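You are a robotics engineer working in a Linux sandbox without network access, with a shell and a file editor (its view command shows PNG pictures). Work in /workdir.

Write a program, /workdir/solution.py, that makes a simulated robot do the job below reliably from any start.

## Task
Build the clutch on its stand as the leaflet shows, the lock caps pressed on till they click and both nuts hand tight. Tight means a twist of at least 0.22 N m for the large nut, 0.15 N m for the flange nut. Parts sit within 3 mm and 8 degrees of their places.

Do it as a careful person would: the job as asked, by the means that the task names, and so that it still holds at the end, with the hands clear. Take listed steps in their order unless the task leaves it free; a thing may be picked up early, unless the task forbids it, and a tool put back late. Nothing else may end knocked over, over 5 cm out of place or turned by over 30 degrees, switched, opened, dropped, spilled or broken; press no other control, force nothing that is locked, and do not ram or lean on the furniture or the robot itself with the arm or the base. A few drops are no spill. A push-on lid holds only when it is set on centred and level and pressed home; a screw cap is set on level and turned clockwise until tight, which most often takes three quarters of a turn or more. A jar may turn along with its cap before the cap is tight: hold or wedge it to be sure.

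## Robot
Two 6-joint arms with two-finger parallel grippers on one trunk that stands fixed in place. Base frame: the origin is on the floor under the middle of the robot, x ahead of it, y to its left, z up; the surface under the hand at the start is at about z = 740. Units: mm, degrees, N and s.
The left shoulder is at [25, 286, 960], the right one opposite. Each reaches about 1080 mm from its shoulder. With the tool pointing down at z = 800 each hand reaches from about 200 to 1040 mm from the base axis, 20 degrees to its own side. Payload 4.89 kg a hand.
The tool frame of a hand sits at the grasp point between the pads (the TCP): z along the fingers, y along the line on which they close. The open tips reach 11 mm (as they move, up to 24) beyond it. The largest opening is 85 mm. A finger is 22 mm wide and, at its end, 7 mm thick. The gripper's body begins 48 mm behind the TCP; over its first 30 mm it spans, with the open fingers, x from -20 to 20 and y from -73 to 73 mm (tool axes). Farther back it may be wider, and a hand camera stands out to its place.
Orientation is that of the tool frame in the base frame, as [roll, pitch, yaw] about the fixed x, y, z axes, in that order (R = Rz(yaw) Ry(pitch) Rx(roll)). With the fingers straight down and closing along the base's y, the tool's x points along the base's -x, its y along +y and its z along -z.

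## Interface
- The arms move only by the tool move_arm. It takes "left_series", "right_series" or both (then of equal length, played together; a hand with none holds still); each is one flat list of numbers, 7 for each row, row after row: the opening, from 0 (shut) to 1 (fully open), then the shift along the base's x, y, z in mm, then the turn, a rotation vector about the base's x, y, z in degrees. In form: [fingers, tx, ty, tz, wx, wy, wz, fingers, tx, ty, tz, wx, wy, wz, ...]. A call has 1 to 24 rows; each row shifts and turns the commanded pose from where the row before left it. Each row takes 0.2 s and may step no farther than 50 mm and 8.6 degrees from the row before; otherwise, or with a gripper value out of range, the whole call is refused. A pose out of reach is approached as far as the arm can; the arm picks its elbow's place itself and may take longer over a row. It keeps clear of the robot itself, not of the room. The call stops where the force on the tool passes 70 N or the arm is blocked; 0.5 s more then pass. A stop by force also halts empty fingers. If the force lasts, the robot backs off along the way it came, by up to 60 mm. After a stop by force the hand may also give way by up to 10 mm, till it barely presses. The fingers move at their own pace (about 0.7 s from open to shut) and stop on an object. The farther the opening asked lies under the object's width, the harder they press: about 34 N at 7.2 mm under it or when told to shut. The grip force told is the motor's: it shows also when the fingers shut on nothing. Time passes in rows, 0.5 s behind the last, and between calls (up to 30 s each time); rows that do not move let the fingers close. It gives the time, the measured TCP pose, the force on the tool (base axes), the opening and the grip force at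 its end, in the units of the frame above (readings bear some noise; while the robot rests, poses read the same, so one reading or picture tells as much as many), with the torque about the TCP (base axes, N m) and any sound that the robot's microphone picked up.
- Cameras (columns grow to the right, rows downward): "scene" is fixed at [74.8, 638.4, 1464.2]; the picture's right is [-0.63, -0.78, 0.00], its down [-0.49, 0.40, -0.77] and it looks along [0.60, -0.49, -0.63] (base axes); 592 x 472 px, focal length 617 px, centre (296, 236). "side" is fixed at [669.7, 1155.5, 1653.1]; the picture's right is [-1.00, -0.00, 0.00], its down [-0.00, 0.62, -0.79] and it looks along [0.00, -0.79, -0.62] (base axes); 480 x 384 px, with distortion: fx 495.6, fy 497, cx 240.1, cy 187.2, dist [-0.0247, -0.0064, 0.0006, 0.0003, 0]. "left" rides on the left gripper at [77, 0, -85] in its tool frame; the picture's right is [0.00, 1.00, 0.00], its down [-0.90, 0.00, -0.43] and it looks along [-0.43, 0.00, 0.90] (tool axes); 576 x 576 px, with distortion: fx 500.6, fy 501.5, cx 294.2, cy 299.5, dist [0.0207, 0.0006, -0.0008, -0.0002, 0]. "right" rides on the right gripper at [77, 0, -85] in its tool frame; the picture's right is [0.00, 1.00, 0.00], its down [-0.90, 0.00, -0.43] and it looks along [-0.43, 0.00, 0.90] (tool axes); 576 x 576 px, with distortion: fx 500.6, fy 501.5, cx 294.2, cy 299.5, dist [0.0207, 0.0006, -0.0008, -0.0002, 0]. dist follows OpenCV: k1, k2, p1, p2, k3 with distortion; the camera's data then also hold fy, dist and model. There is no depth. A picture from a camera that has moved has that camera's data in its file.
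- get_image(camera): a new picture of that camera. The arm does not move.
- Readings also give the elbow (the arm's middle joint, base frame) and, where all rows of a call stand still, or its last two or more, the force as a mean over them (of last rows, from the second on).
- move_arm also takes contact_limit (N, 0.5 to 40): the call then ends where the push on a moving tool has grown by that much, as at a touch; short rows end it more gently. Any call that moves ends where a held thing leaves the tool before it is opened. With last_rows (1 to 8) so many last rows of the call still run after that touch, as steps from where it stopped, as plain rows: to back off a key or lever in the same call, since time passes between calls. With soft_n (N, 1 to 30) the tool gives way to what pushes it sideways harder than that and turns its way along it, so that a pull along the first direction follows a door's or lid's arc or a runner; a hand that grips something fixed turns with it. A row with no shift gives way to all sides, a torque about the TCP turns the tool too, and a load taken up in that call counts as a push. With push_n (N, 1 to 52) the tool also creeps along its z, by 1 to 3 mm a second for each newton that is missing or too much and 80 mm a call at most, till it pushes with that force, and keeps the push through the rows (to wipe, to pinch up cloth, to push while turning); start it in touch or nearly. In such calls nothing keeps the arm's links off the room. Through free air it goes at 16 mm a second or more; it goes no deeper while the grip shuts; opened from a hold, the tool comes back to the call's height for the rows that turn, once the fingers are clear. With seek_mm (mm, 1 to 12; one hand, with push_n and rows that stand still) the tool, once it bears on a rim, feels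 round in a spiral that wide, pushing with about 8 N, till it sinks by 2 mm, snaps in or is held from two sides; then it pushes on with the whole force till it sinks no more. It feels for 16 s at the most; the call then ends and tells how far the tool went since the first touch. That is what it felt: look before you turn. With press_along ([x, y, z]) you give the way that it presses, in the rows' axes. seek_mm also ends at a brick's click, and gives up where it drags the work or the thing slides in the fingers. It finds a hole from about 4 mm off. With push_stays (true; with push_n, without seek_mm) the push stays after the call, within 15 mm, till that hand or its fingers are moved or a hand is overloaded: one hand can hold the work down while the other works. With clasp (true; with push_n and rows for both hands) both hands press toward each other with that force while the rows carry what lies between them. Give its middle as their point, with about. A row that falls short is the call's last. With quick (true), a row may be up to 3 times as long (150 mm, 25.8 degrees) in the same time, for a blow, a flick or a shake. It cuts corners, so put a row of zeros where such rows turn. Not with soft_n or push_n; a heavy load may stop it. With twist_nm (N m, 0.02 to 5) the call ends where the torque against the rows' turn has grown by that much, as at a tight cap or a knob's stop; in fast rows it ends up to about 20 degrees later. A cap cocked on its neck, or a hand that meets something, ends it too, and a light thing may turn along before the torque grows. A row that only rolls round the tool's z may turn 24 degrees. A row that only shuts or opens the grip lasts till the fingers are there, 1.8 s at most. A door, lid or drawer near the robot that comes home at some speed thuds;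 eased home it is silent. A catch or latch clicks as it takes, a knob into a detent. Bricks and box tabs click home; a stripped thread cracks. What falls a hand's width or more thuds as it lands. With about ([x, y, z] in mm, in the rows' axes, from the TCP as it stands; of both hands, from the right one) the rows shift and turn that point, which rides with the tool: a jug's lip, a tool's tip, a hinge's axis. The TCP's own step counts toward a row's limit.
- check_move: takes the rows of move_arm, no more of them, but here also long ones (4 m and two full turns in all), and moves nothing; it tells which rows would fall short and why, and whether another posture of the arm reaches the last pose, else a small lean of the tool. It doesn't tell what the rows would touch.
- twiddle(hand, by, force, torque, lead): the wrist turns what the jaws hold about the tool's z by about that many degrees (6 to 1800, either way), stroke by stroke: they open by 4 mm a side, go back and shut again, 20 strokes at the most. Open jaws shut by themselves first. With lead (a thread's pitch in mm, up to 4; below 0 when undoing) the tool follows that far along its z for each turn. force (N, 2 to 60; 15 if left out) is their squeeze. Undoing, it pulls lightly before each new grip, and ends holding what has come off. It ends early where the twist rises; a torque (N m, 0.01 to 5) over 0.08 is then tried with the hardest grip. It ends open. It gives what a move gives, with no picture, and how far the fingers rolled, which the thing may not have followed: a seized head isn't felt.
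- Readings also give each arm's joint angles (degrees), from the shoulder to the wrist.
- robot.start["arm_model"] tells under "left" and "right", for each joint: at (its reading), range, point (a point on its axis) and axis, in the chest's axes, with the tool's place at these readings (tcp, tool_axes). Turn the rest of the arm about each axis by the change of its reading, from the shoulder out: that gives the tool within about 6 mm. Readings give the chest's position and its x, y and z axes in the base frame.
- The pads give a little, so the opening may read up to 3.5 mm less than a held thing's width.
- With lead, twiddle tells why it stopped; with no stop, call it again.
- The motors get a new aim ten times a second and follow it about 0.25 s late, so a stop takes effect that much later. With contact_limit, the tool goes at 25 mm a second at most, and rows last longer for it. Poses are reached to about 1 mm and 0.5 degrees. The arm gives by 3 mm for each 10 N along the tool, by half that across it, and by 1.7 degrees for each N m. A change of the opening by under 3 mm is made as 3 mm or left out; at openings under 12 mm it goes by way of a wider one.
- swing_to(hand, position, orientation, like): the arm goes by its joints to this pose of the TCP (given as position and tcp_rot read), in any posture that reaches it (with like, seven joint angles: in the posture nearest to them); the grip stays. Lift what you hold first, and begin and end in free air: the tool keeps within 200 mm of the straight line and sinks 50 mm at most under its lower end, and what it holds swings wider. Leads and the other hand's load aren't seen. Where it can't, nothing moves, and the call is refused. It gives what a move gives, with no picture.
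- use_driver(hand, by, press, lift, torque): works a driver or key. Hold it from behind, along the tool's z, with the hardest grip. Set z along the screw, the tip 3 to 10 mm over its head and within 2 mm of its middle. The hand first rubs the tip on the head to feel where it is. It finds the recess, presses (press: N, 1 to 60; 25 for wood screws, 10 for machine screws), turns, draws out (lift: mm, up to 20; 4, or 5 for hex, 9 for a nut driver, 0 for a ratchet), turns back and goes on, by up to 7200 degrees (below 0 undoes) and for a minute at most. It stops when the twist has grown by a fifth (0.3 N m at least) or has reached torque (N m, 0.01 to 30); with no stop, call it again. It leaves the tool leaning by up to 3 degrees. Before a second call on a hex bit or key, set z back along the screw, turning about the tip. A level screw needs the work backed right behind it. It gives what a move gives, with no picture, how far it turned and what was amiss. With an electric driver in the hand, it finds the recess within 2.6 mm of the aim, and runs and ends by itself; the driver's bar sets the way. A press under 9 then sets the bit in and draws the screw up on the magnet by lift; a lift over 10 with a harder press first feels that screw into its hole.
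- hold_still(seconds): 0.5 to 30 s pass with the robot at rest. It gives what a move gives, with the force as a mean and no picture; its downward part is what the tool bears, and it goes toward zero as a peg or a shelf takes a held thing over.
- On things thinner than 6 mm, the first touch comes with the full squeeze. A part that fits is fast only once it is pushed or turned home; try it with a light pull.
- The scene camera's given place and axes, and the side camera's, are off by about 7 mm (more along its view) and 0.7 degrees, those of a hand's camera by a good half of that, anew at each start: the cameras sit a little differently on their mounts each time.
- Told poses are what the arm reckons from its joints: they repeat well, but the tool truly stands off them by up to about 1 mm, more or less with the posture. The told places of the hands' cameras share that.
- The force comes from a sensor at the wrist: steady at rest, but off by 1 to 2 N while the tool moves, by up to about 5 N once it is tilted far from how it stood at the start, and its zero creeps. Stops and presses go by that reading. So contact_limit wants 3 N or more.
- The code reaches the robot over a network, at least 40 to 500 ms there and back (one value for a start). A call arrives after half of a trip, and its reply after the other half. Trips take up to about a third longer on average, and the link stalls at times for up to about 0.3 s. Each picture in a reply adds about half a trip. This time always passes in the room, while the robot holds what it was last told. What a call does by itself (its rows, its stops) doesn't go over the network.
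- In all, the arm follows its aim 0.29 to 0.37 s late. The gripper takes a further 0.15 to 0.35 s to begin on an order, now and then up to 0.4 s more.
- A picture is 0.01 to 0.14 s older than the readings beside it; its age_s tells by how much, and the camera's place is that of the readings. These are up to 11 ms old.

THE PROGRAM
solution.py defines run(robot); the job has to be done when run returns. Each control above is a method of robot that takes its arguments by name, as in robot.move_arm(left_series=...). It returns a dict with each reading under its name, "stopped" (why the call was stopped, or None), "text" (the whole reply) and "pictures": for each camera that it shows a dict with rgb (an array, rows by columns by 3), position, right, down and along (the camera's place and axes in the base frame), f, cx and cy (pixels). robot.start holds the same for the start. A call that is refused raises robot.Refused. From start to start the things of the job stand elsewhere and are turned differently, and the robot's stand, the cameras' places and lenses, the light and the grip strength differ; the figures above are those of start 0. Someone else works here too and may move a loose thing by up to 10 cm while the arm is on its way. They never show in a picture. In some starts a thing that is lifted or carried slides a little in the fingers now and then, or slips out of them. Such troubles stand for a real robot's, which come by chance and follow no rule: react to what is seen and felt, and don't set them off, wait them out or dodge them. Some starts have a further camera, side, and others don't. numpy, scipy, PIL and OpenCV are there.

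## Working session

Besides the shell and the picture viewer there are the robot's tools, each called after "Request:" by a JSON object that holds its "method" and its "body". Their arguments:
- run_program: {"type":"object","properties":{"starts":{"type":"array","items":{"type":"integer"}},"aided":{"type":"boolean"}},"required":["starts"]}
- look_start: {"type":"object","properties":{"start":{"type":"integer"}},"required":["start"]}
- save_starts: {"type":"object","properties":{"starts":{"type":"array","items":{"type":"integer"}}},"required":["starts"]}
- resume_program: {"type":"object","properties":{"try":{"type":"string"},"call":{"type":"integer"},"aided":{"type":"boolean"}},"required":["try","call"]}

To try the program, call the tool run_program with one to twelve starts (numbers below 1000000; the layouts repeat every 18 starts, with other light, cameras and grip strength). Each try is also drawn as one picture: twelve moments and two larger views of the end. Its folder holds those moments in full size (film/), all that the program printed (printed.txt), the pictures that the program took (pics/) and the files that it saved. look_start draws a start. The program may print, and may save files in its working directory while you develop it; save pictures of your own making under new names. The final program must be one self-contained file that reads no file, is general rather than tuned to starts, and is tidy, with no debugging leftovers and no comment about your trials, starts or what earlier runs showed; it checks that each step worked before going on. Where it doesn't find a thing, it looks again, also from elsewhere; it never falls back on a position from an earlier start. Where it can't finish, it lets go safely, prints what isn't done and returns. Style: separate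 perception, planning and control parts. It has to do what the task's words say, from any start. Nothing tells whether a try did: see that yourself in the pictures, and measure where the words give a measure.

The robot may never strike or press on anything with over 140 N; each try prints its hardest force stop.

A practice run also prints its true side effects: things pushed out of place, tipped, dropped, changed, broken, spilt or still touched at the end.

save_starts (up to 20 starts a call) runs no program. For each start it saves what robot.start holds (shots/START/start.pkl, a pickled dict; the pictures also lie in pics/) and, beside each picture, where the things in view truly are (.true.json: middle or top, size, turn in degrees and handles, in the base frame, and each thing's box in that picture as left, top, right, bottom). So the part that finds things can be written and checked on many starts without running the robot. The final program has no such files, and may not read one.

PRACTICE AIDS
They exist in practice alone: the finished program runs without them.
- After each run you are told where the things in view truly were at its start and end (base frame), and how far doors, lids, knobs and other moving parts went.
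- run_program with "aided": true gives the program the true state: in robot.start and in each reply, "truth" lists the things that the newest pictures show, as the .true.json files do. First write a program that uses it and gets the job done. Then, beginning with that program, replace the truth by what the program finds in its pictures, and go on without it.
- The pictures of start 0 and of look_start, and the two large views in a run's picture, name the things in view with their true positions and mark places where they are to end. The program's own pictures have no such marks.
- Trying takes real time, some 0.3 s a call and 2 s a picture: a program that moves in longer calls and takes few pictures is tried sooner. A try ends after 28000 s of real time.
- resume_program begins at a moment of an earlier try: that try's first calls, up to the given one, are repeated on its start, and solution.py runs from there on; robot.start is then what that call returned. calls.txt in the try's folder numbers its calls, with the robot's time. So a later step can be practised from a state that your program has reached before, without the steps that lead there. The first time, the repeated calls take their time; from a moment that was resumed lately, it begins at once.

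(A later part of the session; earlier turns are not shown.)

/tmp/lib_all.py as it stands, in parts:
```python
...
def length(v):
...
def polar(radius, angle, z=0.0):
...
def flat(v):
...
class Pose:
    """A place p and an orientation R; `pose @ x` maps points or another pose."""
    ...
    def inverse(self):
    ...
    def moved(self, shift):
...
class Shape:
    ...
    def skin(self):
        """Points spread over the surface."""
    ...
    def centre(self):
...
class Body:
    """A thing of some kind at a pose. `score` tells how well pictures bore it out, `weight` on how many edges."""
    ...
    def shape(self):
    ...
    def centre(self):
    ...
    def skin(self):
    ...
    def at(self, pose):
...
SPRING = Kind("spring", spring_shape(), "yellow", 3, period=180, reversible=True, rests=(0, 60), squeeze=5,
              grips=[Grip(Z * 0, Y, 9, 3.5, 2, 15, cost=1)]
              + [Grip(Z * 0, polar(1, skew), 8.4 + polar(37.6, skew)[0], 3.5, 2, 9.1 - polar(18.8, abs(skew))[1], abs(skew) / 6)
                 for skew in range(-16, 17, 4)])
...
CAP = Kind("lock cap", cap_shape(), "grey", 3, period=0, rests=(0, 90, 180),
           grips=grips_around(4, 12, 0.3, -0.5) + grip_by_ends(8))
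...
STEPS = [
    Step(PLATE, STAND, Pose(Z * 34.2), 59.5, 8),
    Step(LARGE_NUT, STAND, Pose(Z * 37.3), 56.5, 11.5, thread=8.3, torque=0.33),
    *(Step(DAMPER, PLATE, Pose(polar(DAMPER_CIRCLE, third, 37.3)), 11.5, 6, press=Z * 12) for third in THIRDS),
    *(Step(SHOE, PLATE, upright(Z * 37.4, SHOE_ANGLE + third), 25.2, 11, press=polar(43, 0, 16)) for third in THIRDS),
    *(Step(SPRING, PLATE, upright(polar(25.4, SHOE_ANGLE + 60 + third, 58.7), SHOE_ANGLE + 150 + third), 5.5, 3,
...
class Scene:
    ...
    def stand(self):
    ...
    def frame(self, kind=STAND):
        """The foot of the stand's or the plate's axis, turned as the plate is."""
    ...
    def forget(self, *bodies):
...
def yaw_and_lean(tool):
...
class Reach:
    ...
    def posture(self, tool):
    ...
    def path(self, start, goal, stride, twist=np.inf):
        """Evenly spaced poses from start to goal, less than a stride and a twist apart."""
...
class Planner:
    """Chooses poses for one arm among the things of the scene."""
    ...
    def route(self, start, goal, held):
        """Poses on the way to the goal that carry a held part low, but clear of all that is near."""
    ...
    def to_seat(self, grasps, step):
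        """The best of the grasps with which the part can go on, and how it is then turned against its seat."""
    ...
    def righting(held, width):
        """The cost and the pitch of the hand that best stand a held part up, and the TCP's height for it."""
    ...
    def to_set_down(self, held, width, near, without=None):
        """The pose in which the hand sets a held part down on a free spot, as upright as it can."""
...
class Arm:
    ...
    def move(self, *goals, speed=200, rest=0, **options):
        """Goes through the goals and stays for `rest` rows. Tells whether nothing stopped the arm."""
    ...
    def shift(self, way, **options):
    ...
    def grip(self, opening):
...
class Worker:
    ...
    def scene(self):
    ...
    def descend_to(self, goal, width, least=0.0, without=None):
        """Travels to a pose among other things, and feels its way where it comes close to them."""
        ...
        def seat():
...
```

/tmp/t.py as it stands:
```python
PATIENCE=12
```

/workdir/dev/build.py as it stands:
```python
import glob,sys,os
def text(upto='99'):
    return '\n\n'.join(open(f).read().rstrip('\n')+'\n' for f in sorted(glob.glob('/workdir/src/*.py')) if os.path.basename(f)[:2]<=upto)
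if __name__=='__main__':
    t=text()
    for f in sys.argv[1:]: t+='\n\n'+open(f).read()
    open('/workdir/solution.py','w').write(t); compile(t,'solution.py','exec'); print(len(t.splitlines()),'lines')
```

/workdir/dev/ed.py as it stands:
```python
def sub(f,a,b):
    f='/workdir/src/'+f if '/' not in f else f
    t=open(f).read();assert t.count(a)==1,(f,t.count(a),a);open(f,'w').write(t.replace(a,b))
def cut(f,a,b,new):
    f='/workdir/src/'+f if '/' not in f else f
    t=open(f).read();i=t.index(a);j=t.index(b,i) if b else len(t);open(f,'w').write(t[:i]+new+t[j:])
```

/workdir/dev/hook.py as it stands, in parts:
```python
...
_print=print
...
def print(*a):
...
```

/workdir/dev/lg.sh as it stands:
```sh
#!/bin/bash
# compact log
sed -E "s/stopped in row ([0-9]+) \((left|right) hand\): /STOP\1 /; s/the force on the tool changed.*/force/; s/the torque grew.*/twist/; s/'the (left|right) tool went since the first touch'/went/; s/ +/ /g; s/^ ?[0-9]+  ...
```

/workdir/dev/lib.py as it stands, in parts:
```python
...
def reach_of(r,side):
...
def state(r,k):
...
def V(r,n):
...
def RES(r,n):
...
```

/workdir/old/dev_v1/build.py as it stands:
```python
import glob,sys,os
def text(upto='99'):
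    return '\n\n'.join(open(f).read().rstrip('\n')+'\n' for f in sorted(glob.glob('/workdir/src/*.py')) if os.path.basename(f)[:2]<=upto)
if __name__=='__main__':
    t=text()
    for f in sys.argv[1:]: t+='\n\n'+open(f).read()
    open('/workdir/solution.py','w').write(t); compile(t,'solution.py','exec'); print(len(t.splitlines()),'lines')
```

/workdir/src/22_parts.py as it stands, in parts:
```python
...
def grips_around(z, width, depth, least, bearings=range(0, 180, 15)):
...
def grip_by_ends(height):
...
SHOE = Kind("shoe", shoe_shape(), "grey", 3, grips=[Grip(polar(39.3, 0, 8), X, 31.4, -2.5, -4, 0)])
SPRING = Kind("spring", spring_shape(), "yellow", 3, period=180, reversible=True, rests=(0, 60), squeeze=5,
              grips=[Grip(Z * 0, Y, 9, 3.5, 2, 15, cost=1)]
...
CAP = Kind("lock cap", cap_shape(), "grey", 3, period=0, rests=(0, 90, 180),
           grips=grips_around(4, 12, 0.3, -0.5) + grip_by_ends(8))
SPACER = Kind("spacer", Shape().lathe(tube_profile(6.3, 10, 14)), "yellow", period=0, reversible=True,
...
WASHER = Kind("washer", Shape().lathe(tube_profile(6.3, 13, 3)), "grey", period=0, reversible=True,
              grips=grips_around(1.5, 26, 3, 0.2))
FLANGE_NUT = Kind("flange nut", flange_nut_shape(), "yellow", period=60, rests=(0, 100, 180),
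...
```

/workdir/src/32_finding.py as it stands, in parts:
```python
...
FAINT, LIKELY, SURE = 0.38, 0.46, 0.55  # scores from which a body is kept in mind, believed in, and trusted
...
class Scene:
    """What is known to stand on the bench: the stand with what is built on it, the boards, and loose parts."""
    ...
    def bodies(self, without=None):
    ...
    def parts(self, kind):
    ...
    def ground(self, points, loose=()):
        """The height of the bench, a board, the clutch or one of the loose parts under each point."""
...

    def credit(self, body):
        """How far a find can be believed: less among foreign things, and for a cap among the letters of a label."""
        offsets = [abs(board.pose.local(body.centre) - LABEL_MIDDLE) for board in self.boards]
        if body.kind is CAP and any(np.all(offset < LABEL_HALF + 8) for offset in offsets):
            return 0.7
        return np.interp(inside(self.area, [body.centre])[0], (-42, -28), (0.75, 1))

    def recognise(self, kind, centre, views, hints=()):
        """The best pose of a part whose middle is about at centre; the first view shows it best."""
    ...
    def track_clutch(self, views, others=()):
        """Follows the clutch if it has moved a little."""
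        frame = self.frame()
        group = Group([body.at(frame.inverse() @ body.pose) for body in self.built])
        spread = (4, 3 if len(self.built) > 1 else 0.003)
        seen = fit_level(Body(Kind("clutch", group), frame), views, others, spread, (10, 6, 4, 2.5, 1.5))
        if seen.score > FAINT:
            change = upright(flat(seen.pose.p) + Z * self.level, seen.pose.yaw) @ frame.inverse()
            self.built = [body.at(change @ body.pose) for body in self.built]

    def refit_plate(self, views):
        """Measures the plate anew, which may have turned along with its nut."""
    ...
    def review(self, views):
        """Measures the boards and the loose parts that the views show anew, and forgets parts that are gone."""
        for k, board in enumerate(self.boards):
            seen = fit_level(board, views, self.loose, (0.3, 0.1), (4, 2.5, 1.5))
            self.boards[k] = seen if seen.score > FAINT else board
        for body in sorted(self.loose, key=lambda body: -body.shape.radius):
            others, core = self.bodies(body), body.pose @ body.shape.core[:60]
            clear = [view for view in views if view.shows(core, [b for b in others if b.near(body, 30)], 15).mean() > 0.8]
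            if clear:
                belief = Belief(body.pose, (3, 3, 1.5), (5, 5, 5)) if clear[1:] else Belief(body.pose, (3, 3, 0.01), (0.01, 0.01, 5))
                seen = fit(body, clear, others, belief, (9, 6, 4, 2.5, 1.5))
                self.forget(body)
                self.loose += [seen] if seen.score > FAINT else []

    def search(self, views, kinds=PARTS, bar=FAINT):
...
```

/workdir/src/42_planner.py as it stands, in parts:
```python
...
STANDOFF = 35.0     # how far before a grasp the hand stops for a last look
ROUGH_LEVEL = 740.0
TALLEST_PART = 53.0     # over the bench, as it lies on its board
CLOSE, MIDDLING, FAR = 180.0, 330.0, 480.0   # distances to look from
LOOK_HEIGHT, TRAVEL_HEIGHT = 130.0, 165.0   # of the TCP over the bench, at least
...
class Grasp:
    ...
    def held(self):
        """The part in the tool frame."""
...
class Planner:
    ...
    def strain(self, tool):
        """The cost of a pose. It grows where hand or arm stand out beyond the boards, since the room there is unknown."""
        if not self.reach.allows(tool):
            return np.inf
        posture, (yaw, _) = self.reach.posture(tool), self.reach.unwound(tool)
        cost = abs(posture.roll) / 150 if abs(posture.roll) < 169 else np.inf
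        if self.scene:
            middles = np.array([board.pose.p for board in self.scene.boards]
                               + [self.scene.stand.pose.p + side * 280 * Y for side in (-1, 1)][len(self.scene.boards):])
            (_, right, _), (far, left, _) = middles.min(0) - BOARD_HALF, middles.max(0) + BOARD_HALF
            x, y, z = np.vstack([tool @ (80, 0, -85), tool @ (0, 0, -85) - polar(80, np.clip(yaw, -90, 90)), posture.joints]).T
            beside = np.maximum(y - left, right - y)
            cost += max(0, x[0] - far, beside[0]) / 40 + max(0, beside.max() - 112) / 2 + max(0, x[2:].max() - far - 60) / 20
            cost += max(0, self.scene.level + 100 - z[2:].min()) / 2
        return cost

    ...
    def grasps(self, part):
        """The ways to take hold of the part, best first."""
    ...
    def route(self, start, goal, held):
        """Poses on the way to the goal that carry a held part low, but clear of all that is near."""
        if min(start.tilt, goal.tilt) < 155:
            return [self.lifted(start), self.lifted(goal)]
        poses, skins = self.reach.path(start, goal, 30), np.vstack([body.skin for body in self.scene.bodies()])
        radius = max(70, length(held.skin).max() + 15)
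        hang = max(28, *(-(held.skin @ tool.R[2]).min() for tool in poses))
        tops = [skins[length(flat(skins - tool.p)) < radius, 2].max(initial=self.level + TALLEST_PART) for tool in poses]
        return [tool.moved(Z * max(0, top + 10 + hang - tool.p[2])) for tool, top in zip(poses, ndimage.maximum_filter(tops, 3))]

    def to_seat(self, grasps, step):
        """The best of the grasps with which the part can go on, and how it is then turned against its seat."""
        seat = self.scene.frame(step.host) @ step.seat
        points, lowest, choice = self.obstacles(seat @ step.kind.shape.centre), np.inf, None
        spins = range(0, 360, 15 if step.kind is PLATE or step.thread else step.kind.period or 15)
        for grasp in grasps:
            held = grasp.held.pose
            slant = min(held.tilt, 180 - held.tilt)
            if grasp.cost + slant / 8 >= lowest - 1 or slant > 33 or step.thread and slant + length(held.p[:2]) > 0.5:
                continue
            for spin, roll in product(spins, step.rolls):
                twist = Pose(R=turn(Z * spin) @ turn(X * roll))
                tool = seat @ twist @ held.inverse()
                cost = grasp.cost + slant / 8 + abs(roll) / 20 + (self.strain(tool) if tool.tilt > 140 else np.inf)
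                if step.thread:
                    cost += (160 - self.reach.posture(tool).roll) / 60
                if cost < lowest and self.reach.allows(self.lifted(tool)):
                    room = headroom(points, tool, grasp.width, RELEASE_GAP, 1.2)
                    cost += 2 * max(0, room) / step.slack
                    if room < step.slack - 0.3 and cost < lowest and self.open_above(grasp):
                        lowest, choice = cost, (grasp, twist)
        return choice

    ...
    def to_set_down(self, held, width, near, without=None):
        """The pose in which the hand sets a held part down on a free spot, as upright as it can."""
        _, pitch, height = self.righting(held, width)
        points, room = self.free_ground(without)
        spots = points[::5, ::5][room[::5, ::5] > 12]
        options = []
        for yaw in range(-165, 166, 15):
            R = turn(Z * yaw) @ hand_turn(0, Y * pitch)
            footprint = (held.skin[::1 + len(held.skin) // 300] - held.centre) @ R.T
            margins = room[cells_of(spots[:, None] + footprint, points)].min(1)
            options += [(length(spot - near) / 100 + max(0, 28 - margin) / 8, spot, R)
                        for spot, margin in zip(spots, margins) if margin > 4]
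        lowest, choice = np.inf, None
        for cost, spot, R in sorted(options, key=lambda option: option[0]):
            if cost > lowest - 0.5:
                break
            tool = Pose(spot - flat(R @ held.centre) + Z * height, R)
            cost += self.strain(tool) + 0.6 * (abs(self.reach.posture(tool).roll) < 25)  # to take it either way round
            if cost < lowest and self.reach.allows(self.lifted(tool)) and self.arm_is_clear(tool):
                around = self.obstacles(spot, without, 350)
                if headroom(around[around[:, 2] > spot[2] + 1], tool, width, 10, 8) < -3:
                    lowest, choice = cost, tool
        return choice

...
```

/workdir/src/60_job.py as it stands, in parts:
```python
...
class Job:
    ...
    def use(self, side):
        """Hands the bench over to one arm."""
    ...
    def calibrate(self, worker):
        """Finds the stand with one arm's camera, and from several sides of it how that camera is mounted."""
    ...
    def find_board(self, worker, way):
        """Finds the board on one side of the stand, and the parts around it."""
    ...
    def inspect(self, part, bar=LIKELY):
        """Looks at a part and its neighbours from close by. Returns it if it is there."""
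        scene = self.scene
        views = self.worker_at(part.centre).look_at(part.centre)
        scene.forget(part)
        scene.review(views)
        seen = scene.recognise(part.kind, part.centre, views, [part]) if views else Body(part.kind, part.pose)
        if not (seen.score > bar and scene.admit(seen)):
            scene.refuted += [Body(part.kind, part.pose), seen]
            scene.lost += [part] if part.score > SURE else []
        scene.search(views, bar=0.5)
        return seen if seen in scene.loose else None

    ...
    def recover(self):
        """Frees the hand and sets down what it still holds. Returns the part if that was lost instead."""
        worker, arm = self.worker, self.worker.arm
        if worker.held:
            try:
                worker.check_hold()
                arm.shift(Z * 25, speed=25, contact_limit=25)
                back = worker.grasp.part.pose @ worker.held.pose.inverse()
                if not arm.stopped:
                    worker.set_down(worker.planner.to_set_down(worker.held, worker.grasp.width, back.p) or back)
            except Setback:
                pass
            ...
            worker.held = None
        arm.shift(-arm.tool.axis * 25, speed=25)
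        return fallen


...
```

```bash
cd /workdir; grep -h "blocked" runs/02[4-8]*/log.txt | cut -c1-330; W=130 dev/lg.sh 028_start40 | grep -v track | grep -B5 -A1 -E "did not close on the lock|not where"; cat > /tmp/a.py <<'E'
from lib import *
R=(28,41)
v=V(R,516);sc=v.scene;sc.level=state(R,11)[1]['level']
vs,b,t=RES(R,516);held=b.at(v.tool.inverse()@b.pose)
p=Planner(reach_of(R,'right'),sc);sc.forget(*[x for x in sc.loose if length(x.centre-b.centre)<5])
t=p.to_set_down(held,12,b.centre);P=p.reach.posture(t)
print(t.p,t.axis,yaw_and_lean(t),P,p.reach.shoulder,p.reach.offset,p.reach.hand,p.reach.wrist,p.reach.upper,p.reach.fore)
E
dev/py /tmp/a.py; ls runs/028_start41/film; sed -n 515,526p runs/028_start41/calls.txt
```

```text
1405 1301 c522    send {} p [ 680.83 -274.68  785.03] roll -47.9 F [0.3 2.6 3.5] T [-0.58  0.    0.11] w 59.7 stopped in row 2 (right hand): the arm was blocked (forearm on something outside); the commanded pos {'the right forearm leant on something, up to 63 N': '', 'hardest press of base, trunk or arm so far': '60 N', 'stops s
1406 1304 c523    send {} p [ 675.13 -261.88  783.73] roll -48.5 F [0.4 3.  4.4] T [-0.74 -0.04  0.12] w 85.0 stopped in row 4 (right hand): the arm was blocked (forearm on something outside); the commanded pos {'the right forearm leant on something, up to 78 N': '', 'hardest press of base, trunk or arm so far': '76 N', 'stops s
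463 c206 inserted [0.29 -0.1 0.11] F [1. -0.4 0.5]
474 c212 rec [210, 212] damper c(657.1 -5.5 782.63) yaw -85.9 tilt 0.0 s 0.81 d [-0.31 -0.07 -0.29] gap -11.4
474 c212 STEP 5 shoe
486 c216 rec [214, 216] shoe c(577.1 -454.5 758.03) yaw 173.1 tilt 6.4 s 0.73 d [0. -0.47 0.25] gap 0.8
486 c216 take shoe w 31 gap 10 cost 0.8 spare 1.5 lean 5 yaw -97 held [-1.57 3.79 20.96]
490 c218 >> the shoe is not where it was
501 c223 rec [221, 223] shoe c(586.8 40.0 790.29) yaw 144.6 tilt 0.0 s 0.01 d [-2.47 9.4 0.18] gap 0.7
--
948 c429 STEP 13 lock cap
959 c433 rec [431, 433] lock cap c(492.9 -152.7 752.93) yaw 100.0 tilt 0.0 s 0.77 d [-0.43 0.44 0.42] gap 0.7
959 c433 take lock cap w 12 gap 10 cost 0.4 spare 0.8 lean 0 yaw 70 held [-0.01 0.01 24.2 ]
975 c439 grip 2.0 -> 0.0 [493.19 -152.92 781.16] [0.2 1.1 8.3]
977 c440 grip 22.0 -> 22.0 [493.19 -152.92 781.36] [0.4 0.4 -0.6]
977 c440 >> the fingers did not close on the lock cap
987 c445 rec [443, 445] lock cap c(601.3 -20.9 808.24) yaw -114.0 tilt 90.0 s 0.34 d [-3.72 -3.19 8.13] gap 7.0
[ 682.49 -251.    769.79] [-0.    0.91 -0.41] (np.float64(-90.0), array([66.,  0., -0.])) Posture(heading=np.float64(-17.16196766530294), roll=np.float64(-52.79155077403645), bend=np.float64(29.206193721338835), span=np.float64(528.043184376308), joints=array([[ 356.54, -511.68, 1250.39],
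       [ 563.32, -575.54,  923.46],
       [ 602.86, -447.5 ,  923.46],
       [ 682.49, -472.09,  868.23]])) [  60.  -420.1  960. ] 134.00303 242.02012 99.98061999999999 425.02534796799114 392.0650696126035
00_0s.png
01_62s.png
02_112s.png
03_201s.png
04_289s.png
05_461s.png
06_644s.png
07_934s.png
08_1097s.png
09_1364s.png
10_1597s.png
11_1958s.png
515 1275.8 s move_arm
516 1276.2 s get_image
517 1278.4 s move_arm
518 1294.1 s move_arm
519 1297.0 s move_arm
520 1298.5 s move_arm
521 1300.0 s move_arm
522 1301.4 s move_arm
523 1303.8 s move_arm
524 1309.7 s move_arm
525 1311.4 s move_arm
526 1311.7 s get_image
```

```bash
cd /workdir/dev; for s in 40 41; do W=130 ./lg.sh 028_start$s | grep -v track | grep -B2 -A2 -E "shoe is not where" | cut -d' ' -f2-; done; cat > /tmp/e.py <<'E'
from ed import *
sub('42_planner.py','''            x, y, z = np.vstack([tool @ (80, 0, -85), tool @ (0, 0, -85) - polar(80, np.clip(yaw, -90, 90)), posture.joints]).T
''','''            hand = [tool @ (80, 0, -85), tool @ (0, 0, -85) - polar(80, np.clip(yaw, -90, 90))]
            x, y, z = np.vstack([*hand, posture.joints, posture.joints - STANDOFF * tool.axis]).T
''')
sub('42_planner.py','max(0, beside.max() - 112) / 2','max(0, beside.max() - 105) / 2')
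sub('42_planner.py','''            cost += self.strain(tool) + 0.6 * (abs(self.reach.posture(tool).roll) < 25)  # to take it either way round
''','''            cost += max(self.strain(tool), self.strain(tool @ Pose(-Z * 50)))
            cost += 0.6 * (abs(self.reach.posture(tool).roll) < 25)     # so that it can be taken either way round
''')
cut('42_planner.py','''        if min(start.tilt, goal.tilt) < 155:''','''    def to_seat''','''        poses, skins = self.reach.path(start, goal, 30, 20), np.vstack([body.skin for body in self.scene.bodies()])
        radius = max(70, length(held.skin).max() + 15)
        hang = max(28, *(-(held.skin @ tool.R[2]).min() for tool in poses))

        def top(point):
            """Of what stands under the hand there, or may have been moved there."""
            strays = [np.ptp(body.skin[:, 2]) for body in self.scene.loose
                      if length(flat(body.centre - point)) < radius + body.shape.radius + STRAY]
            return skins[length(flat(skins - point)) < radius, 2].max(initial=self.level + 10 + max([15, *strays]))

        def rise(tool):
            trunk = [top(point) + 55 - point[2] for point in tool @ np.outer((-90, -170, -250), Z)]
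            return max(top(tool.p) + hang - tool.p[2], *trunk) + 10

        heights = ndimage.maximum_filter([tool.p[2] + rise(tool) for tool in poses], 3)
        return [tool.moved(Z * max(0, height - tool.p[2])) for tool, height in zip(poses, heights)]

''')
sub('42_planner.py','TALLEST_PART = 53.0     # over the bench, as it lies on its board\n','STRAY = 100.0       # how far someone may have moved a loose thing\n')
sub('60_job.py','        arm.shift(-arm.tool.axis * 25, speed=25)\n','        arm.shift(25 * (-arm.tool.axis if arm.tool.tilt > 140 else Z), speed=25)\n')
sub('32_finding.py','''    def credit(self, body):''','''    def grounded(self, body):
        """A spring's thin wire tells its height poorly: one that seems to float a little is lowered."""
        gap = (body.skin[:, 2] - self.ground(body.skin)).min()
        return body.at(body.pose.moved(-Z * gap)) if body.kind is SPRING and 0 < gap < 3 else body

    def credit(self, body):''')
sub('60_job.py','''        seen = scene.recognise(part.kind, part.centre, views, [part]) if views else Body(part.kind, part.pose)
''','''        seen = Body(part.kind, part.pose)
        if views:
            seen = scene.grounded(scene.recognise(part.kind, part.centre, views, [part]))
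''')
E
./py /tmp/e.py; grep -n TALLEST ../src/*; cat > /tmp/x.py <<'E'
def _exp(j):
    w=j.use('right');st=j.calibrate(w);w.planner.scene=j.scene=Scene(st);j.find_board(w,-Y);a=w.arm
    part=min(j.scene.parts(CAP),key=lambda b:length(b.centre[:2]-(493,-153)))
    rng=np.random.default_rng(0);shown=0
    for sq in (10,6,4,10,6,4):
        part=j.inspect(part);g=w.planner.grasps(part)[0];a.opening=22
        w.descend_to(g.tool@Pose(-Z*35),22);out=[]
        for k in range(8):
            a.move(g.tool.moved(Z*5),speed=25);a.move(g.tool@Pose((0,(k%2-.5)*1.6,-(k//2)*0.4+0.4)),speed=20,contact_limit=7);z0=a.tool.p[2]
            a.grip(12-sq);t=a.robot.last['text'];z1=a.tool.p[2];f=a.force[2];a.move(rest=4)
            out.append('%.1f>%.1f>%.1f/%.0f/%.0f'%(z0-g.tool.p[2],z1-g.tool.p[2],a.tool.p[2]-g.tool.p[2],f,a.width))
            if a.width<10 and shown<1: shown+=1;_print(t[:1200])
            ff=a.robot.last['right_finger_force']
            a.grip(22)
        _print(sq,ff,' '.join(out));a.shift(Z*30)
Job.run=_exp
E
python3 build.py hook.py /tmp/x.py
```

```text
c216 rec [214, 216] shoe c(577.1 -454.5 758.03) yaw 173.1 tilt 6.4 s 0.73 d [0. -0.47 0.25] gap 0.8
c216 take shoe w 31 gap 10 cost 0.8 spare 1.5 lean 5 yaw -97 held [-1.57 3.79 20.96]
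c218 >> the shoe is not where it was
c223 rec [221, 223] shoe c(586.8 40.0 790.29) yaw 144.6 tilt 0.0 s 0.01 d [-2.47 9.4 0.18] gap 0.7
c227 rec [225, 227] shoe c(531.5 -279.1 762.63) yaw -174.5 tilt 0.0 s 0.85 d [-0.07 0.54 -0.09] gap 1.3
c242 rec [240, 242] shoe c(693.2 -273.5 762.92) yaw -121.9 tilt 0.0 s 0.82 d [0. 0.49 -0.02] gap 1.1
c242 take shoe w 31 gap 10 cost 0.2 spare 1.5 lean 0 yaw -32 held [-0.57 3.79 21.02]
c244 >> the shoe is not where it was
c249 rec [247, 249] shoe c(615.8 -58.6 800.00) yaw -48.8 tilt 0.0 s 0.05 d [-12.52 -4.7 9.34] gap 9.8
c253 rec [251, 253] shoe c(678.9 -261.3 762.36) yaw 175.1 tilt 0.0 s 0.00 d [-14.3 12.2 -0.56] gap 0.5
2233 lines
```

Request:
{"method": "run_program", "body": {"starts": [40], "aided": true}}

```text
start 40: the program crashed; ended at 400 s after 217 calls; force stops 0; side effects: none; picture: runs/029_start40/film.png
truly, at the start (base frame, mm): clutch stand middle [623.0, 21.0, 787.0], turned -6.0 degrees; drive plate middle [648.0, 246.0, 777.0], turned -91.0 degrees; clutch drum middle [652.0, 390.0, 771.0], turned -91.0 degrees; retaining ring middle [523.0, 478.0, 752.0], turned 88.0 degrees; brass spacer middle [520.0, 146.0, 747.0], turned -16.0 degrees; thick washer middle [467.0, 282.0, 761.0], turned -91.0 degrees; clutch shoe middle [623.0, -340.0, 762.0], turned 131.0 degrees; clutch spring middle [403.0, -364.0, 753.0], turned 111.0 degrees; clutch shoe middle [531.0, -280.0, 762.0], turned -174.0 degrees; rubber damper middle [714.0, -248.0, 746.0], turned 125.0 degrees; clutch spring middle [441.0, -312.0, 753.0], turned 178.0 degrees; clutch shoe middle [576.0, -455.0, 758.0], turned 173.0 degrees; rubber damper middle [677.0, -467.0, 746.0], turned -8.0 degrees; clutch spring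 middle [413.0, -154.0, 753.0], turned -13.0 degrees; large nut middle [541.0, 245.0, 754.0], turned 175.0 degrees; flange nut middle [431.0, 221.0, 755.0], turned 78.0 degrees
truly, at the end (base frame, mm): clutch stand middle [623.0, 21.0, 787.0], turned -6.0 degrees; drive plate middle [648.0, 246.0, 777.0], turned -91.0 degrees; clutch drum middle [652.0, 390.0, 771.0], turned -91.0 degrees; retaining ring middle [523.0, 478.0, 752.0], turned 88.0 degrees; brass spacer middle [520.0, 146.0, 747.0], turned -16.0 degrees; thick washer middle [467.0, 282.0, 761.0], turned -91.0 degrees; clutch shoe middle [623.0, -340.0, 762.0], turned 131.0 degrees; clutch spring middle [403.0, -364.0, 753.0], turned 111.0 degrees; clutch shoe middle [531.0, -280.0, 762.0], turned -174.0 degrees; rubber damper middle [714.0, -248.0, 746.0], turned 125.0 degrees; clutch spring middle [441.0, -312.0, 753.0], turned 178.0 degrees; clutch shoe middle [576.0, -455.0, 758.0], turned 173.0 degrees; rubber damper middle [677.0, -467.0, 746.0], turned -8.0 degrees; clutch spring middle [413.0, -154.0, 753.0], turned -14.0 degrees; large nut middle [541.0, 245.0, 754.0], turned 175.0 degrees; flange nut middle [431.0, 221.0, 755.0], turned 78.0 degrees
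clock: 110.4
left_position: [399.9, 356.8, 1049.5]
left_tcp_rot: [180.0, 0.0, 180.0]
left_wrist_force: [0.2, 0.1, 0.0]
left_mean force: [0.29, -0.04, 0.04]
left_torque: [-0.02, 0.01, 0.0]
left_grip_width: 85.3
left_finger_force: 0.1
left_joint angles: [-12.3, -23.4, 0.0, 122.0, 98.6, 90.0, -12.3]
left_elbow: [-104.0, 377.1, 1350.0]
right_position: [493.6, -153.4, 781.3]
right_tcp_rot: [-179.8, 0.1, -112.5]
right_wrist_force: [-1.4, -0.5, 10.8]
right_mean force: [-1.0, -0.21, 7.63]
right_torque: [-0.06, 0.09, 0.0]
right_grip_width: 0.0
right_finger_force: 23.0
right_joint angles: [16.3, 23.9, 0.0, 122.3, 146.3, 90.0, -51.2]
right_elbow: [223.0, -364.7, 1349.0]
right joints allow a turn about the tool's z of: [220.0, -120.0]
chest position: [-0.2, -0.1, 960.0]
chest axes: [[1.0, 0.0, 0.0002], [0.0, 1.0, 0.0], [-0.0002, 0.0, 1.0]]
10 23.0 -0.2>-0.2>-0.2/0/12 0.0>0.0>0.0/0/12 -0.5>-0.4>-0.4/-0/12 0.5>1.3>1.3/1/11 0.8>4.3>4.3/11/0 0.7>4.5>4.5/0/0 0.5>4.5>4.5/10/0 0.4>4.5>4.5/10/0
6 32.6 -0.8>-0.8>-0.8/0/12 -0.5>-0.5>-0.5/0/12 0.7>0.7>0.7/-1/12 1.5>4.8>4.8/9/0 -4.2>-4.0>-4.0/0/12 0.4>0.4>0.4/-0/12 1.2>4.7>4.6/8/0 0.4>0.6>0.6/-0/12
4 17.7 -0.4>-0.3>-0.3/-0/12 -0.4>-0.4>-0.4/-0/12 -0.4>-0.3>-0.3/-0/12 0.7>0.8>0.8/-0/12 0.5>0.7>0.6/2/12 0.4>0.5>0.5/-0/12 0.3>0.2>0.2/-0/12 0.6>0.6>0.6/-1/12
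10 0.1 -0.6>-0.6>-0.6/-0/2 -0.6>-0.7>-0.7/-0/3 0.4>0.4>0.4/-0/1 -0.4>-0.4>-0.4/0/3 0.5>0.5>0.5/-0/2 0.7>0.7>0.7/0/1 1.5>1.5>1.5/-0/2 0.3>0.3>0.3/0/3
Traceback (most recent call last):
  File "solution.py", line 2213, in run
    try: j.run()
         ~~~~~^^
  File "solution.py", line 2223, in _exp
    part=j.inspect(part);g=w.planner.grasps(part)[0];a.opening=22
                           ~~~~~~~~~~~~~~~~^^^^^^
  File "solution.py", line 1421, in grasps
    foot = part.skin[part.skin[:, 2] < part.skin[:, 2].min() + 0.3]
           ^^^^^^^^^
AttributeError: 'NoneType' object has no attribute 'skin'
```

```bash
cd /workdir/dev; cat > /tmp/e.py <<'E'
from ed import *
sub('22_parts.py','''grips=grips_around(4, 12, 0.3, -0.5) + grip_by_ends(8))''','''grips=grips_around(4, 12, 0.7, -0.3) + grip_by_ends(8), squeeze=4.3)''')
sub('22_parts.py','''grips=grips_around(1.5, 26, 3, 0.2))''','''grips=grips_around(1.5, 26, 3, 0.2), squeeze=4.5)''')
sub('22_parts.py','''rests=(0, 60), squeeze=5,''','''rests=(0, 60), squeeze=4.5,''')
E
./py /tmp/e.py; cat > /tmp/a.py <<'E'
from lib import *
R=(28,41)
for k in (0,2,5,8,11,12,16,17):
    sc,S=state(R,k);sc.level=S['level'];st=STEPS[k]
    for b in sc.parts(st.kind):
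        p=Planner(reach_of(R,'left' if b.centre[1]>sc.stand.centre[1] else 'right'),sc)
        G=p.grasps(b);c=p.to_seat(G,st);keep=list(sc.loose)
        if c: g=c[0];goal=(sc.frame(st.host)@st.seat@c[1]@g.held.pose.inverse()).moved(Z*(st.lead+20))
        else:
            g=min(G,key=lambda g:g.cost+p.righting(g.held,g.width)[0]);goal=p.to_set_down(g.held,g.width,b.centre,b).moved(Z*22)
        sc.forget(b);t0=time.time();way=p.route(g.tool.moved(Z*22),goal,g.held);t0=time.time()-t0;sc.loose=keep
        print(b.kind.name,'seat' if c else 'relay axis %s wrist y %.0f'%(goal.axis,min(p.reach.posture(t).joints[:,1].min() for t in way)),'cost %.1f'%g.cost,'%.1fs'%t0,[int((t@g.held.skin)[:,2].min()-sc.level) for t in way])
E
./py /tmp/a.py
```

```text
drive plate seat cost 0.1 0.1s [64, 64, 64, 65, 103, 103, 103, 103, 103, 106, 113]
damper seat cost 0.4 0.2s [46, 46, 46, 46, 46, 46, 46, 47, 49, 52, 72, 104, 104, 104, 104, 104, 104]
damper seat cost 0.4 0.2s [46, 46, 46, 46, 46, 46, 46, 48, 51, 72, 104, 104, 104, 104, 104, 104]
damper seat cost 1.1 0.1s [46, 46, 46, 72, 72, 104, 104, 104, 104, 104]
shoe seat cost 1.1 0.2s [51, 50, 49, 48, 47, 46, 46, 49, 53, 57, 73, 74, 107, 107, 108, 109]
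shoe seat cost 0.5 0.1s [46, 46, 46, 46, 51, 72, 72, 103, 103, 103, 103]
shoe seat cost 0.7 0.1s [46, 46, 46, 47, 52, 72, 103, 103, 103, 103, 103]
spring seat cost 7.4 0.2s [37, 37, 36, 36, 37, 41, 45, 50, 63, 73, 77, 107, 107, 107]
spring seat cost 0.4 0.1s [39, 40, 40, 45, 50, 55, 77, 79, 108, 108, 108]
spring seat cost 0.4 0.1s [40, 40, 79, 107, 108, 108, 108]
retaining ring seat cost 1.4 0.2s [64, 64, 65, 65, 65, 66, 66, 67, 67, 77, 108, 109, 110, 111, 112, 114, 115]
lock cap seat cost 0.1 0.1s [35, 36, 41, 46, 51, 73, 74, 103, 103, 103, 103]
lock cap relay axis [ 0.65 -0.65 -0.41] wrist y -360 cost 2.1 0.2s [36, 36, 36, 37, 37, 37, 37, 38, 38, 38, 38, 39, 40, 41, 42]
lock cap seat cost 0.1 0.2s [35, 35, 37, 41, 44, 48, 51, 54, 58, 61, 73, 74, 103, 103, 103, 103]
drum seat cost 0.0 0.1s [35, 36, 38, 42, 46, 49, 53, 57, 73, 74, 103, 103, 103, 103, 103]
washer seat cost 0.1 0.1s [41, 48, 55, 63, 70, 84, 95, 108, 108, 108, 113]
```

```bash
cd /workdir/dev; cat > /tmp/e.py <<'E'
from ed import *
sub('42_planner.py','for body in self.scene.loose\n                      if length(flat(body.centre - point)) < radius + body.shape.radius + STRAY]','for body in self.scene.loose + self.scene.lost\n                      if length(flat(body.centre - point)) < radius + body.shape.radius + STRAY]')
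sub('32_finding.py','''                self.loose += [seen] if seen.score > FAINT else []
''','''                if seen.score > FAINT:
                    self.loose.append(seen)
                elif body.score > SURE:
                    self.lost.append(body)
''')
E
./py /tmp/e.py; python3 build.py hook.py /tmp/t.py
```

```text
2221 lines
```

Request:
{"method": "run_program", "body": {"starts": [42,45,46,47,49,53]}}

```text
start 42: the program ran to its end; ended at 1675 s after 651 calls; force stops 0; side effects: none; picture: runs/030_start42/film.png
truly, at the start (base frame, mm): clutch stand middle [691.0, 38.0, 787.0], turned -177.0 degrees; drive plate middle [732.0, 248.0, 777.0], turned -90.0 degrees; clutch drum middle [764.0, 408.0, 771.0], turned 98.0 degrees; retaining ring middle [547.0, 463.0, 754.0], turned 112.0 degrees; brass spacer middle [600.0, 149.0, 747.0], turned -129.0 degrees; thick washer middle [550.0, 280.0, 761.0], turned -90.0 degrees; clutch shoe middle [774.0, -179.0, 762.0], turned 83.0 degrees; rubber damper middle [825.0, -383.0, 746.0], turned -19.0 degrees; clutch spring middle [558.0, -364.0, 753.0], turned 74.0 degrees; clutch shoe middle [697.0, -270.0, 762.0], turned 70.0 degrees; rubber damper middle [518.0, -315.0, 755.0], turned 75.0 degrees; clutch spring middle [503.0, -250.0, 753.0], turned -91.0 degrees; clutch shoe middle [736.0, -358.0, 762.0], turned -90.0 degrees; rubber damper middle [722.0, -396.0, 755.0], turned 92.0 degrees; clutch spring middle [639.0, -403.0, 753.0], turned -115.0 degrees; large nut middle [551.0, 285.0, 754.0], turned -145.0 degrees
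truly, at the end (base frame, mm): clutch stand middle [691.0, 38.0, 787.0], turned -177.0 degrees; drive plate middle [691.0, 38.0, 788.0], turned -118.0 degrees; clutch drum middle [691.0, 38.0, 798.0], turned 64.0 degrees; retaining ring middle [691.0, 38.0, 799.0], turned 2.0 degrees; brass spacer middle [691.0, 38.0, 795.0], turned -139.0 degrees; thick washer middle [691.0, 38.0, 822.0], turned -172.0 degrees; clutch shoe middle [711.0, 68.0, 790.0], turned 54.0 degrees; clutch spring middle [716.0, 36.0, 799.0], turned 83.0 degrees; clutch shoe middle [707.0, 6.0, 790.0], turned -66.0 degrees; clutch spring middle [681.0, 61.0, 799.0], turned 24.0 degrees; clutch shoe middle [656.0, 41.0, 790.0], turned 175.0 degrees; clutch spring middle [676.0, 17.0, 799.0], turned -37.0 degrees; large nut middle [691.0, 38.0, 782.0], turned -29.0 degrees; flange nut middle [691.0, 38.0, 830.0], turned 42.0 degrees; lock cap middle [733.0, 50.0, 801.0], turned 106.0 degrees; lock cap middle [680.0, -4.0, 801.0], turned -88.0 degrees
  laying the washer down anew
  tight at 0.45 N m
  the damper is not where it was
  tight at 0.27 N m
the clutch is built

start 45: the program ran to its end; ended at 1577 s after 650 calls; force stops 0; side effects: none; picture: runs/030_start45/film.png
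truly, at the start (base frame, mm): clutch stand middle [669.0, 12.0, 787.0], turned 168.0 degrees; drive plate middle [714.0, 226.0, 777.0], turned -98.0 degrees; clutch drum middle [768.0, 361.0, 771.0], turned -101.0 degrees; retaining ring middle [625.0, 384.0, 754.0], turned 98.0 degrees; brass spacer middle [617.0, 185.0, 756.0], turned -57.0 degrees; thick washer middle [538.0, 281.0, 761.0], turned -98.0 degrees; clutch shoe middle [748.0, -155.0, 762.0], turned 66.0 degrees; rubber damper middle [541.0, -172.0, 755.0], turned 86.0 degrees; clutch spring middle [640.0, -131.0, 749.0], turned 121.0 degrees; clutch shoe middle [733.0, -315.0, 762.0], turned -44.0 degrees; rubber damper middle [731.0, -212.0, 755.0], turned -52.0 degrees; clutch spring middle [594.0, -250.0, 753.0], turned 79.0 degrees; clutch shoe middle [747.0, -395.0, 762.0], turned -95.0 degrees; rubber damper middle [661.0, -392.0, 755.0], turned -1.0 degrees; clutch spring middle [536.0, -405.0, 753.0], turned -131.0 degrees; large nut middle [612.0, 272.0, 754.0], turned -98.0 degrees
truly, at the end (base frame, mm): clutch stand middle [669.0, 12.0, 787.0], turned 168.0 degrees; drive plate middle [669.0, 12.0, 788.0], turned -124.0 degrees; clutch drum middle [669.0, 12.0, 798.0], turned -122.0 degrees; retaining ring middle [669.0, 12.0, 799.0], turned -3.0 degrees; brass spacer middle [669.0, 12.0, 795.0], turned -83.0 degrees; thick washer middle [669.0, 12.0, 822.0], turned -124.0 degrees; clutch shoe middle [634.0, 17.0, 790.0], turned 170.0 degrees; clutch spring middle [652.0, -8.0, 799.0], turned 139.0 degrees; clutch shoe middle [682.0, -22.0, 790.0], turned -72.0 degrees; clutch spring middle [694.0, 7.0, 799.0], turned 81.0 degrees; clutch shoe middle [692.0, 40.0, 790.0], turned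 49.0 degrees; clutch spring middle [660.0, 36.0, 799.0], turned 19.0 degrees; large nut middle [669.0, 12.0, 782.0], turned 33.0 degrees; flange nut middle [669.0, 12.0, 830.0], turned -144.0 degrees; lock cap middle [654.0, -29.0, 801.0], turned 105.0 degrees; lock cap middle [642.0, 45.0, 801.0], turned 99.0 degrees
  tight at 0.37 N m
  the shoe has slipped from the fingers
  laying the lock cap down anew
  tight at 0.25 N m
the clutch is built

start 46: the program ran to its end; ended at 1293 s after 532 calls; force stops 0; side effects: none; picture: runs/030_start46/film.png
truly, at the start (base frame, mm): clutch stand middle [486.0, 21.0, 787.0], turned -4.0 degrees; drive plate middle [577.0, 249.0, 777.0], turned -90.0 degrees; clutch drum middle [678.0, 381.0, 769.0], turned -180.0 degrees; retaining ring middle [401.0, 428.0, 754.0], turned -62.0 degrees; brass spacer middle [557.0, 134.0, 747.0], turned -65.0 degrees; thick washer middle [395.0, 281.0, 761.0], turned -90.0 degrees; clutch shoe middle [586.0, -188.0, 762.0], turned -90.0 degrees; rubber damper middle [498.0, -148.0, 755.0], turned -172.0 degrees; clutch spring middle [361.0, -365.0, 753.0], turned 165.0 degrees; clutch shoe middle [625.0, -304.0, 762.0], turned 100.0 degrees; clutch spring middle [389.0, -231.0, 753.0], turned -90.0 degrees; clutch shoe middle [612.0, -460.0, 758.0], turned 177.0 degrees; rubber damper middle [491.0, -417.0, 755.0], turned -124.0 degrees; clutch spring middle [406.0, -440.0, 744.0], turned 34.0 degrees; large nut middle [409.0, 238.0, 754.0], turned 38.0 degrees; flange nut middle [476.0, 232.0, 755.0], turned -62.0 degrees
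truly, at the end (base frame, mm): clutch stand middle [486.0, 21.0, 787.0], turned -5.0 degrees; drive plate middle [486.0, 22.0, 788.0], turned -129.0 degrees; clutch drum middle [678.0, 381.0, 769.0], turned -180.0 degrees; retaining ring middle [486.0, 22.0, 799.0], turned -128.0 degrees; brass spacer middle [557.0, 134.0, 747.0], turned -65.0 degrees; thick washer middle [395.0, 281.0, 761.0], turned -90.0 degrees; clutch shoe middle [452.0, 30.0, 790.0], turned 164.0 degrees; clutch spring middle [480.0, 46.0, 799.0], turned 13.0 degrees; clutch shoe middle [496.0, -13.0, 790.0], turned -76.0 degrees; clutch spring middle [511.0, 15.0, 799.0], turned -105.0 degrees; clutch shoe middle [511.0, 47.0, 790.0], turned 44.0 degrees; clutch spring middle [468.0, 3.0, 799.0], turned -45.0 degrees; large nut middle [486.0, 21.0, 782.0], turned 91.0 degrees; flange nut middle [476.0, 232.0, 755.0], turned -62.0 degrees; lock cap middle [607.0, -135.0, 746.0], turned -3.0 degrees; lock cap middle [462.0, 57.0, 801.0], turned -4.0 degrees
  tight at 0.41 N m
  laying the spring down anew
  laying the spring down anew
  the spring is not where it was
  the arm did not get where it was sent
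  the arm did not get where it was sent
  the arm did not get where it was sent
  the arm did not get where it was sent
  the arm did not get where it was sent
  the arm did not get where it was sent
  the arm did not get where it was sent
cannot go on: the lock cap would not go on
not done: lock cap, spacer, drum, washer, flange nut

start 47: the program ran to its end; ended at 1420 s after 670 calls; force stops 0; side effects: none; picture: runs/030_start47/film.png
truly, at the start (base frame, mm): clutch stand middle [707.0, 64.0, 787.0], turned -154.0 degrees; drive plate middle [682.0, 248.0, 777.0], turned -90.0 degrees; clutch drum middle [760.0, 431.0, 768.0], turned 96.0 degrees; retaining ring middle [480.0, 432.0, 754.0], turned -20.0 degrees; brass spacer middle [552.0, 135.0, 747.0], turned 142.0 degrees; thick washer middle [500.0, 280.0, 761.0], turned -90.0 degrees; clutch shoe middle [611.0, -134.0, 761.0], turned 26.0 degrees; rubber damper middle [435.0, -226.0, 746.0], turned 115.0 degrees; clutch spring middle [454.0, -164.0, 753.0], turned -75.0 degrees; clutch shoe middle [467.0, -284.0, 762.0], turned 4.0 degrees; rubber damper middle [679.0, -233.0, 755.0], turned -73.0 degrees; clutch spring middle [537.0, -311.0, 756.0], turned 78.0 degrees; clutch shoe middle [666.0, -385.0, 762.0], turned 104.0 degrees; rubber damper middle [595.0, -360.0, 755.0], turned -90.0 degrees; clutch spring middle [767.0, -365.0, 744.0], turned -92.0 degrees; large nut middle [575.0, 280.0, 754.0], turned -90.0 degrees
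truly, at the end (base frame, mm): clutch stand middle [707.0, 64.0, 787.0], turned -154.0 degrees; drive plate middle [707.0, 64.0, 788.0], turned -110.0 degrees; clutch drum middle [707.0, 64.0, 798.0], turned 73.0 degrees; retaining ring middle [707.0, 64.0, 799.0], turned -110.0 degrees; brass spacer middle [707.0, 64.0, 795.0], turned 146.0 degrees; thick washer middle [707.0, 64.0, 822.0], turned -113.0 degrees; clutch shoe middle [722.0, 96.0, 790.0], turned 62.0 degrees; clutch spring middle [695.0, 40.0, 799.0], turned -28.0 degrees; clutch shoe middle [671.0, 61.0, 790.0], turned -178.0 degrees; clutch spring middle [693.0, 85.0, 799.0], turned 34.0 degrees; clutch shoe middle [727.0, 34.0, 790.0], turned -58.0 degrees; clutch spring middle [732.0, 64.0, 799.0], turned -88.0 degrees; large nut middle [707.0, 64.0, 782.0], turned 16.0 degrees; flange nut middle [707.0, 64.0, 830.0], turned -146.0 degrees; lock cap middle [672.0, 90.0, 801.0], turned 161.0 degrees; lock cap middle [701.0, 21.0, 801.0], turned 36.0 degrees
  tight at 0.37 N m
  laying the damper down anew
  laying the lock cap down anew
  the spring has slipped from the fingers
  tight at 0.26 N m
the clutch is built

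start 49: the program ran to its end; ended at 1513 s after 665 calls; force stops 0; side effects: none; picture: runs/030_start49/film.png
truly, at the start (base frame, mm): clutch stand middle [732.0, -18.0, 787.0], turned -168.0 degrees; drive plate middle [819.0, 252.0, 777.0], turned -89.0 degrees; clutch drum middle [817.0, 396.0, 771.0], turned -89.0 degrees; retaining ring middle [623.0, 404.0, 754.0], turned -18.0 degrees; brass spacer middle [702.0, 129.0, 747.0], turned -80.0 degrees; thick washer middle [637.0, 281.0, 761.0], turned -89.0 degrees; clutch shoe middle [752.0, -176.0, 762.0], turned -159.0 degrees; rubber damper middle [566.0, -172.0, 755.0], turned 49.0 degrees; clutch spring middle [641.0, -158.0, 753.0], turned 25.0 degrees; clutch shoe middle [861.0, -311.0, 762.0], turned -3.0 degrees; rubber damper middle [817.0, -249.0, 755.0], turned 169.0 degrees; clutch spring middle [609.0, -330.0, 753.0], turned 64.0 degrees; clutch shoe middle [827.0, -469.0, 753.0], turned 156.0 degrees; rubber damper middle [810.0, -356.0, 755.0], turned 25.0 degrees; clutch spring middle [529.0, -320.0, 744.0], turned 70.0 degrees; large nut middle [712.0, 282.0, 754.0], turned -89.0 degrees
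truly, at the end (base frame, mm): clutch stand middle [732.0, -18.0, 787.0], turned -168.0 degrees; drive plate middle [731.0, -18.0, 788.0], turned -86.0 degrees; clutch drum middle [732.0, -18.0, 798.0], turned -150.0 degrees; retaining ring middle [731.0, -19.0, 799.0], turned -86.0 degrees; brass spacer middle [732.0, -18.0, 795.0], turned -82.0 degrees; thick washer middle [732.0, -17.0, 822.0], turned -128.0 degrees; clutch shoe middle [732.0, 18.0, 790.0], turned 86.0 degrees; clutch spring middle [710.0, -3.0, 799.0], turned 55.0 degrees; clutch shoe middle [700.0, -35.0, 790.0], turned -153.0 degrees; clutch spring middle [730.0, -44.0, 799.0], turned 176.0 degrees; clutch shoe middle [761.0, -37.0, 790.0], turned -33.0 degrees; large nut middle [732.0, -18.0, 782.0], turned 32.0 degrees; flange nut middle [732.0, -18.0, 830.0], turned -142.0 degrees; lock cap middle [744.0, -60.0, 801.0], turned 120.0 degrees; shoe parts board middle [708.0, -283.0, 751.0], turned -89.0 degrees
  tight at 0.39 N m
  laying the lock cap down anew
  laying the lock cap down anew
  tight at 0.30 N m
the clutch is built

start 53: the program ran to its end; ended at 1559 s after 736 calls; force stops 0; side effects: none; picture: runs/030_start53/film.png
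truly, at the start (base frame, mm): clutch stand middle [689.0, -13.0, 787.0], turned -5.0 degrees; drive plate middle [682.0, 248.0, 777.0], turned -90.0 degrees; clutch drum middle [691.0, 416.0, 771.0], turned -166.0 degrees; retaining ring middle [468.0, 405.0, 754.0], turned -24.0 degrees; brass spacer middle [575.0, 215.0, 756.0], turned -90.0 degrees; thick washer middle [500.0, 280.0, 761.0], turned -90.0 degrees; clutch shoe middle [760.0, -191.0, 762.0], turned 92.0 degrees; rubber damper middle [686.0, -172.0, 755.0], turned -80.0 degrees; clutch spring middle [633.0, -171.0, 753.0], turned -11.0 degrees; clutch shoe middle [686.0, -273.0, 762.0], turned -90.0 degrees; rubber damper middle [768.0, -322.0, 746.0], turned -109.0 degrees; clutch spring middle [456.0, -326.0, 753.0], turned 57.0 degrees; clutch shoe middle [668.0, -430.0, 761.0], turned -150.0 degrees; rubber damper middle [590.0, -381.0, 755.0], turned -72.0 degrees; clutch spring middle [467.0, -434.0, 747.0], turned -127.0 degrees; large nut middle [575.0, 280.0, 754.0], turned -90.0 degrees
truly, at the end (base frame, mm): clutch stand middle [689.0, -13.0, 787.0], turned -5.0 degrees; drive plate middle [688.0, -13.0, 788.0], turned -51.0 degrees; clutch drum middle [688.0, -13.0, 798.0], turned 124.0 degrees; retaining ring middle [689.0, -13.0, 799.0], turned -51.0 degrees; thick washer middle [689.0, -13.0, 822.0], turned -135.0 degrees; clutch shoe middle [669.0, 17.0, 790.0], turned 121.0 degrees; clutch spring middle [700.0, 8.0, 799.0], turned -30.0 degrees; clutch shoe middle [672.0, -45.0, 790.0], turned -119.0 degrees; clutch shoe middle [724.0, -12.0, 790.0], turned 1.0 degrees; clutch spring middle [664.0, -13.0, 799.0], turned 90.0 degrees; large nut middle [689.0, -13.0, 782.0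], turned 34.0 degrees; flange nut middle [689.0, -13.0, 830.0], turned -21.0 degrees; drum parts board middle [600.0, 320.0, 754.0], turned -90.0 degrees; shoe parts board middle [600.0, -280.0, 751.0], turned -90.0 degrees; new pad pin middle [687.0, 558.0, 766.0], turned 35.0 degrees
  tight at 0.38 N m
  laying the shoe down anew
  the shoe is not where it was
  the fingers did not close on the spring
  the retaining ring has slipped from the fingers
  laying the lock cap down anew
  laying the flange nut down anew
  tight at 0.25 N m
the clutch is built
```

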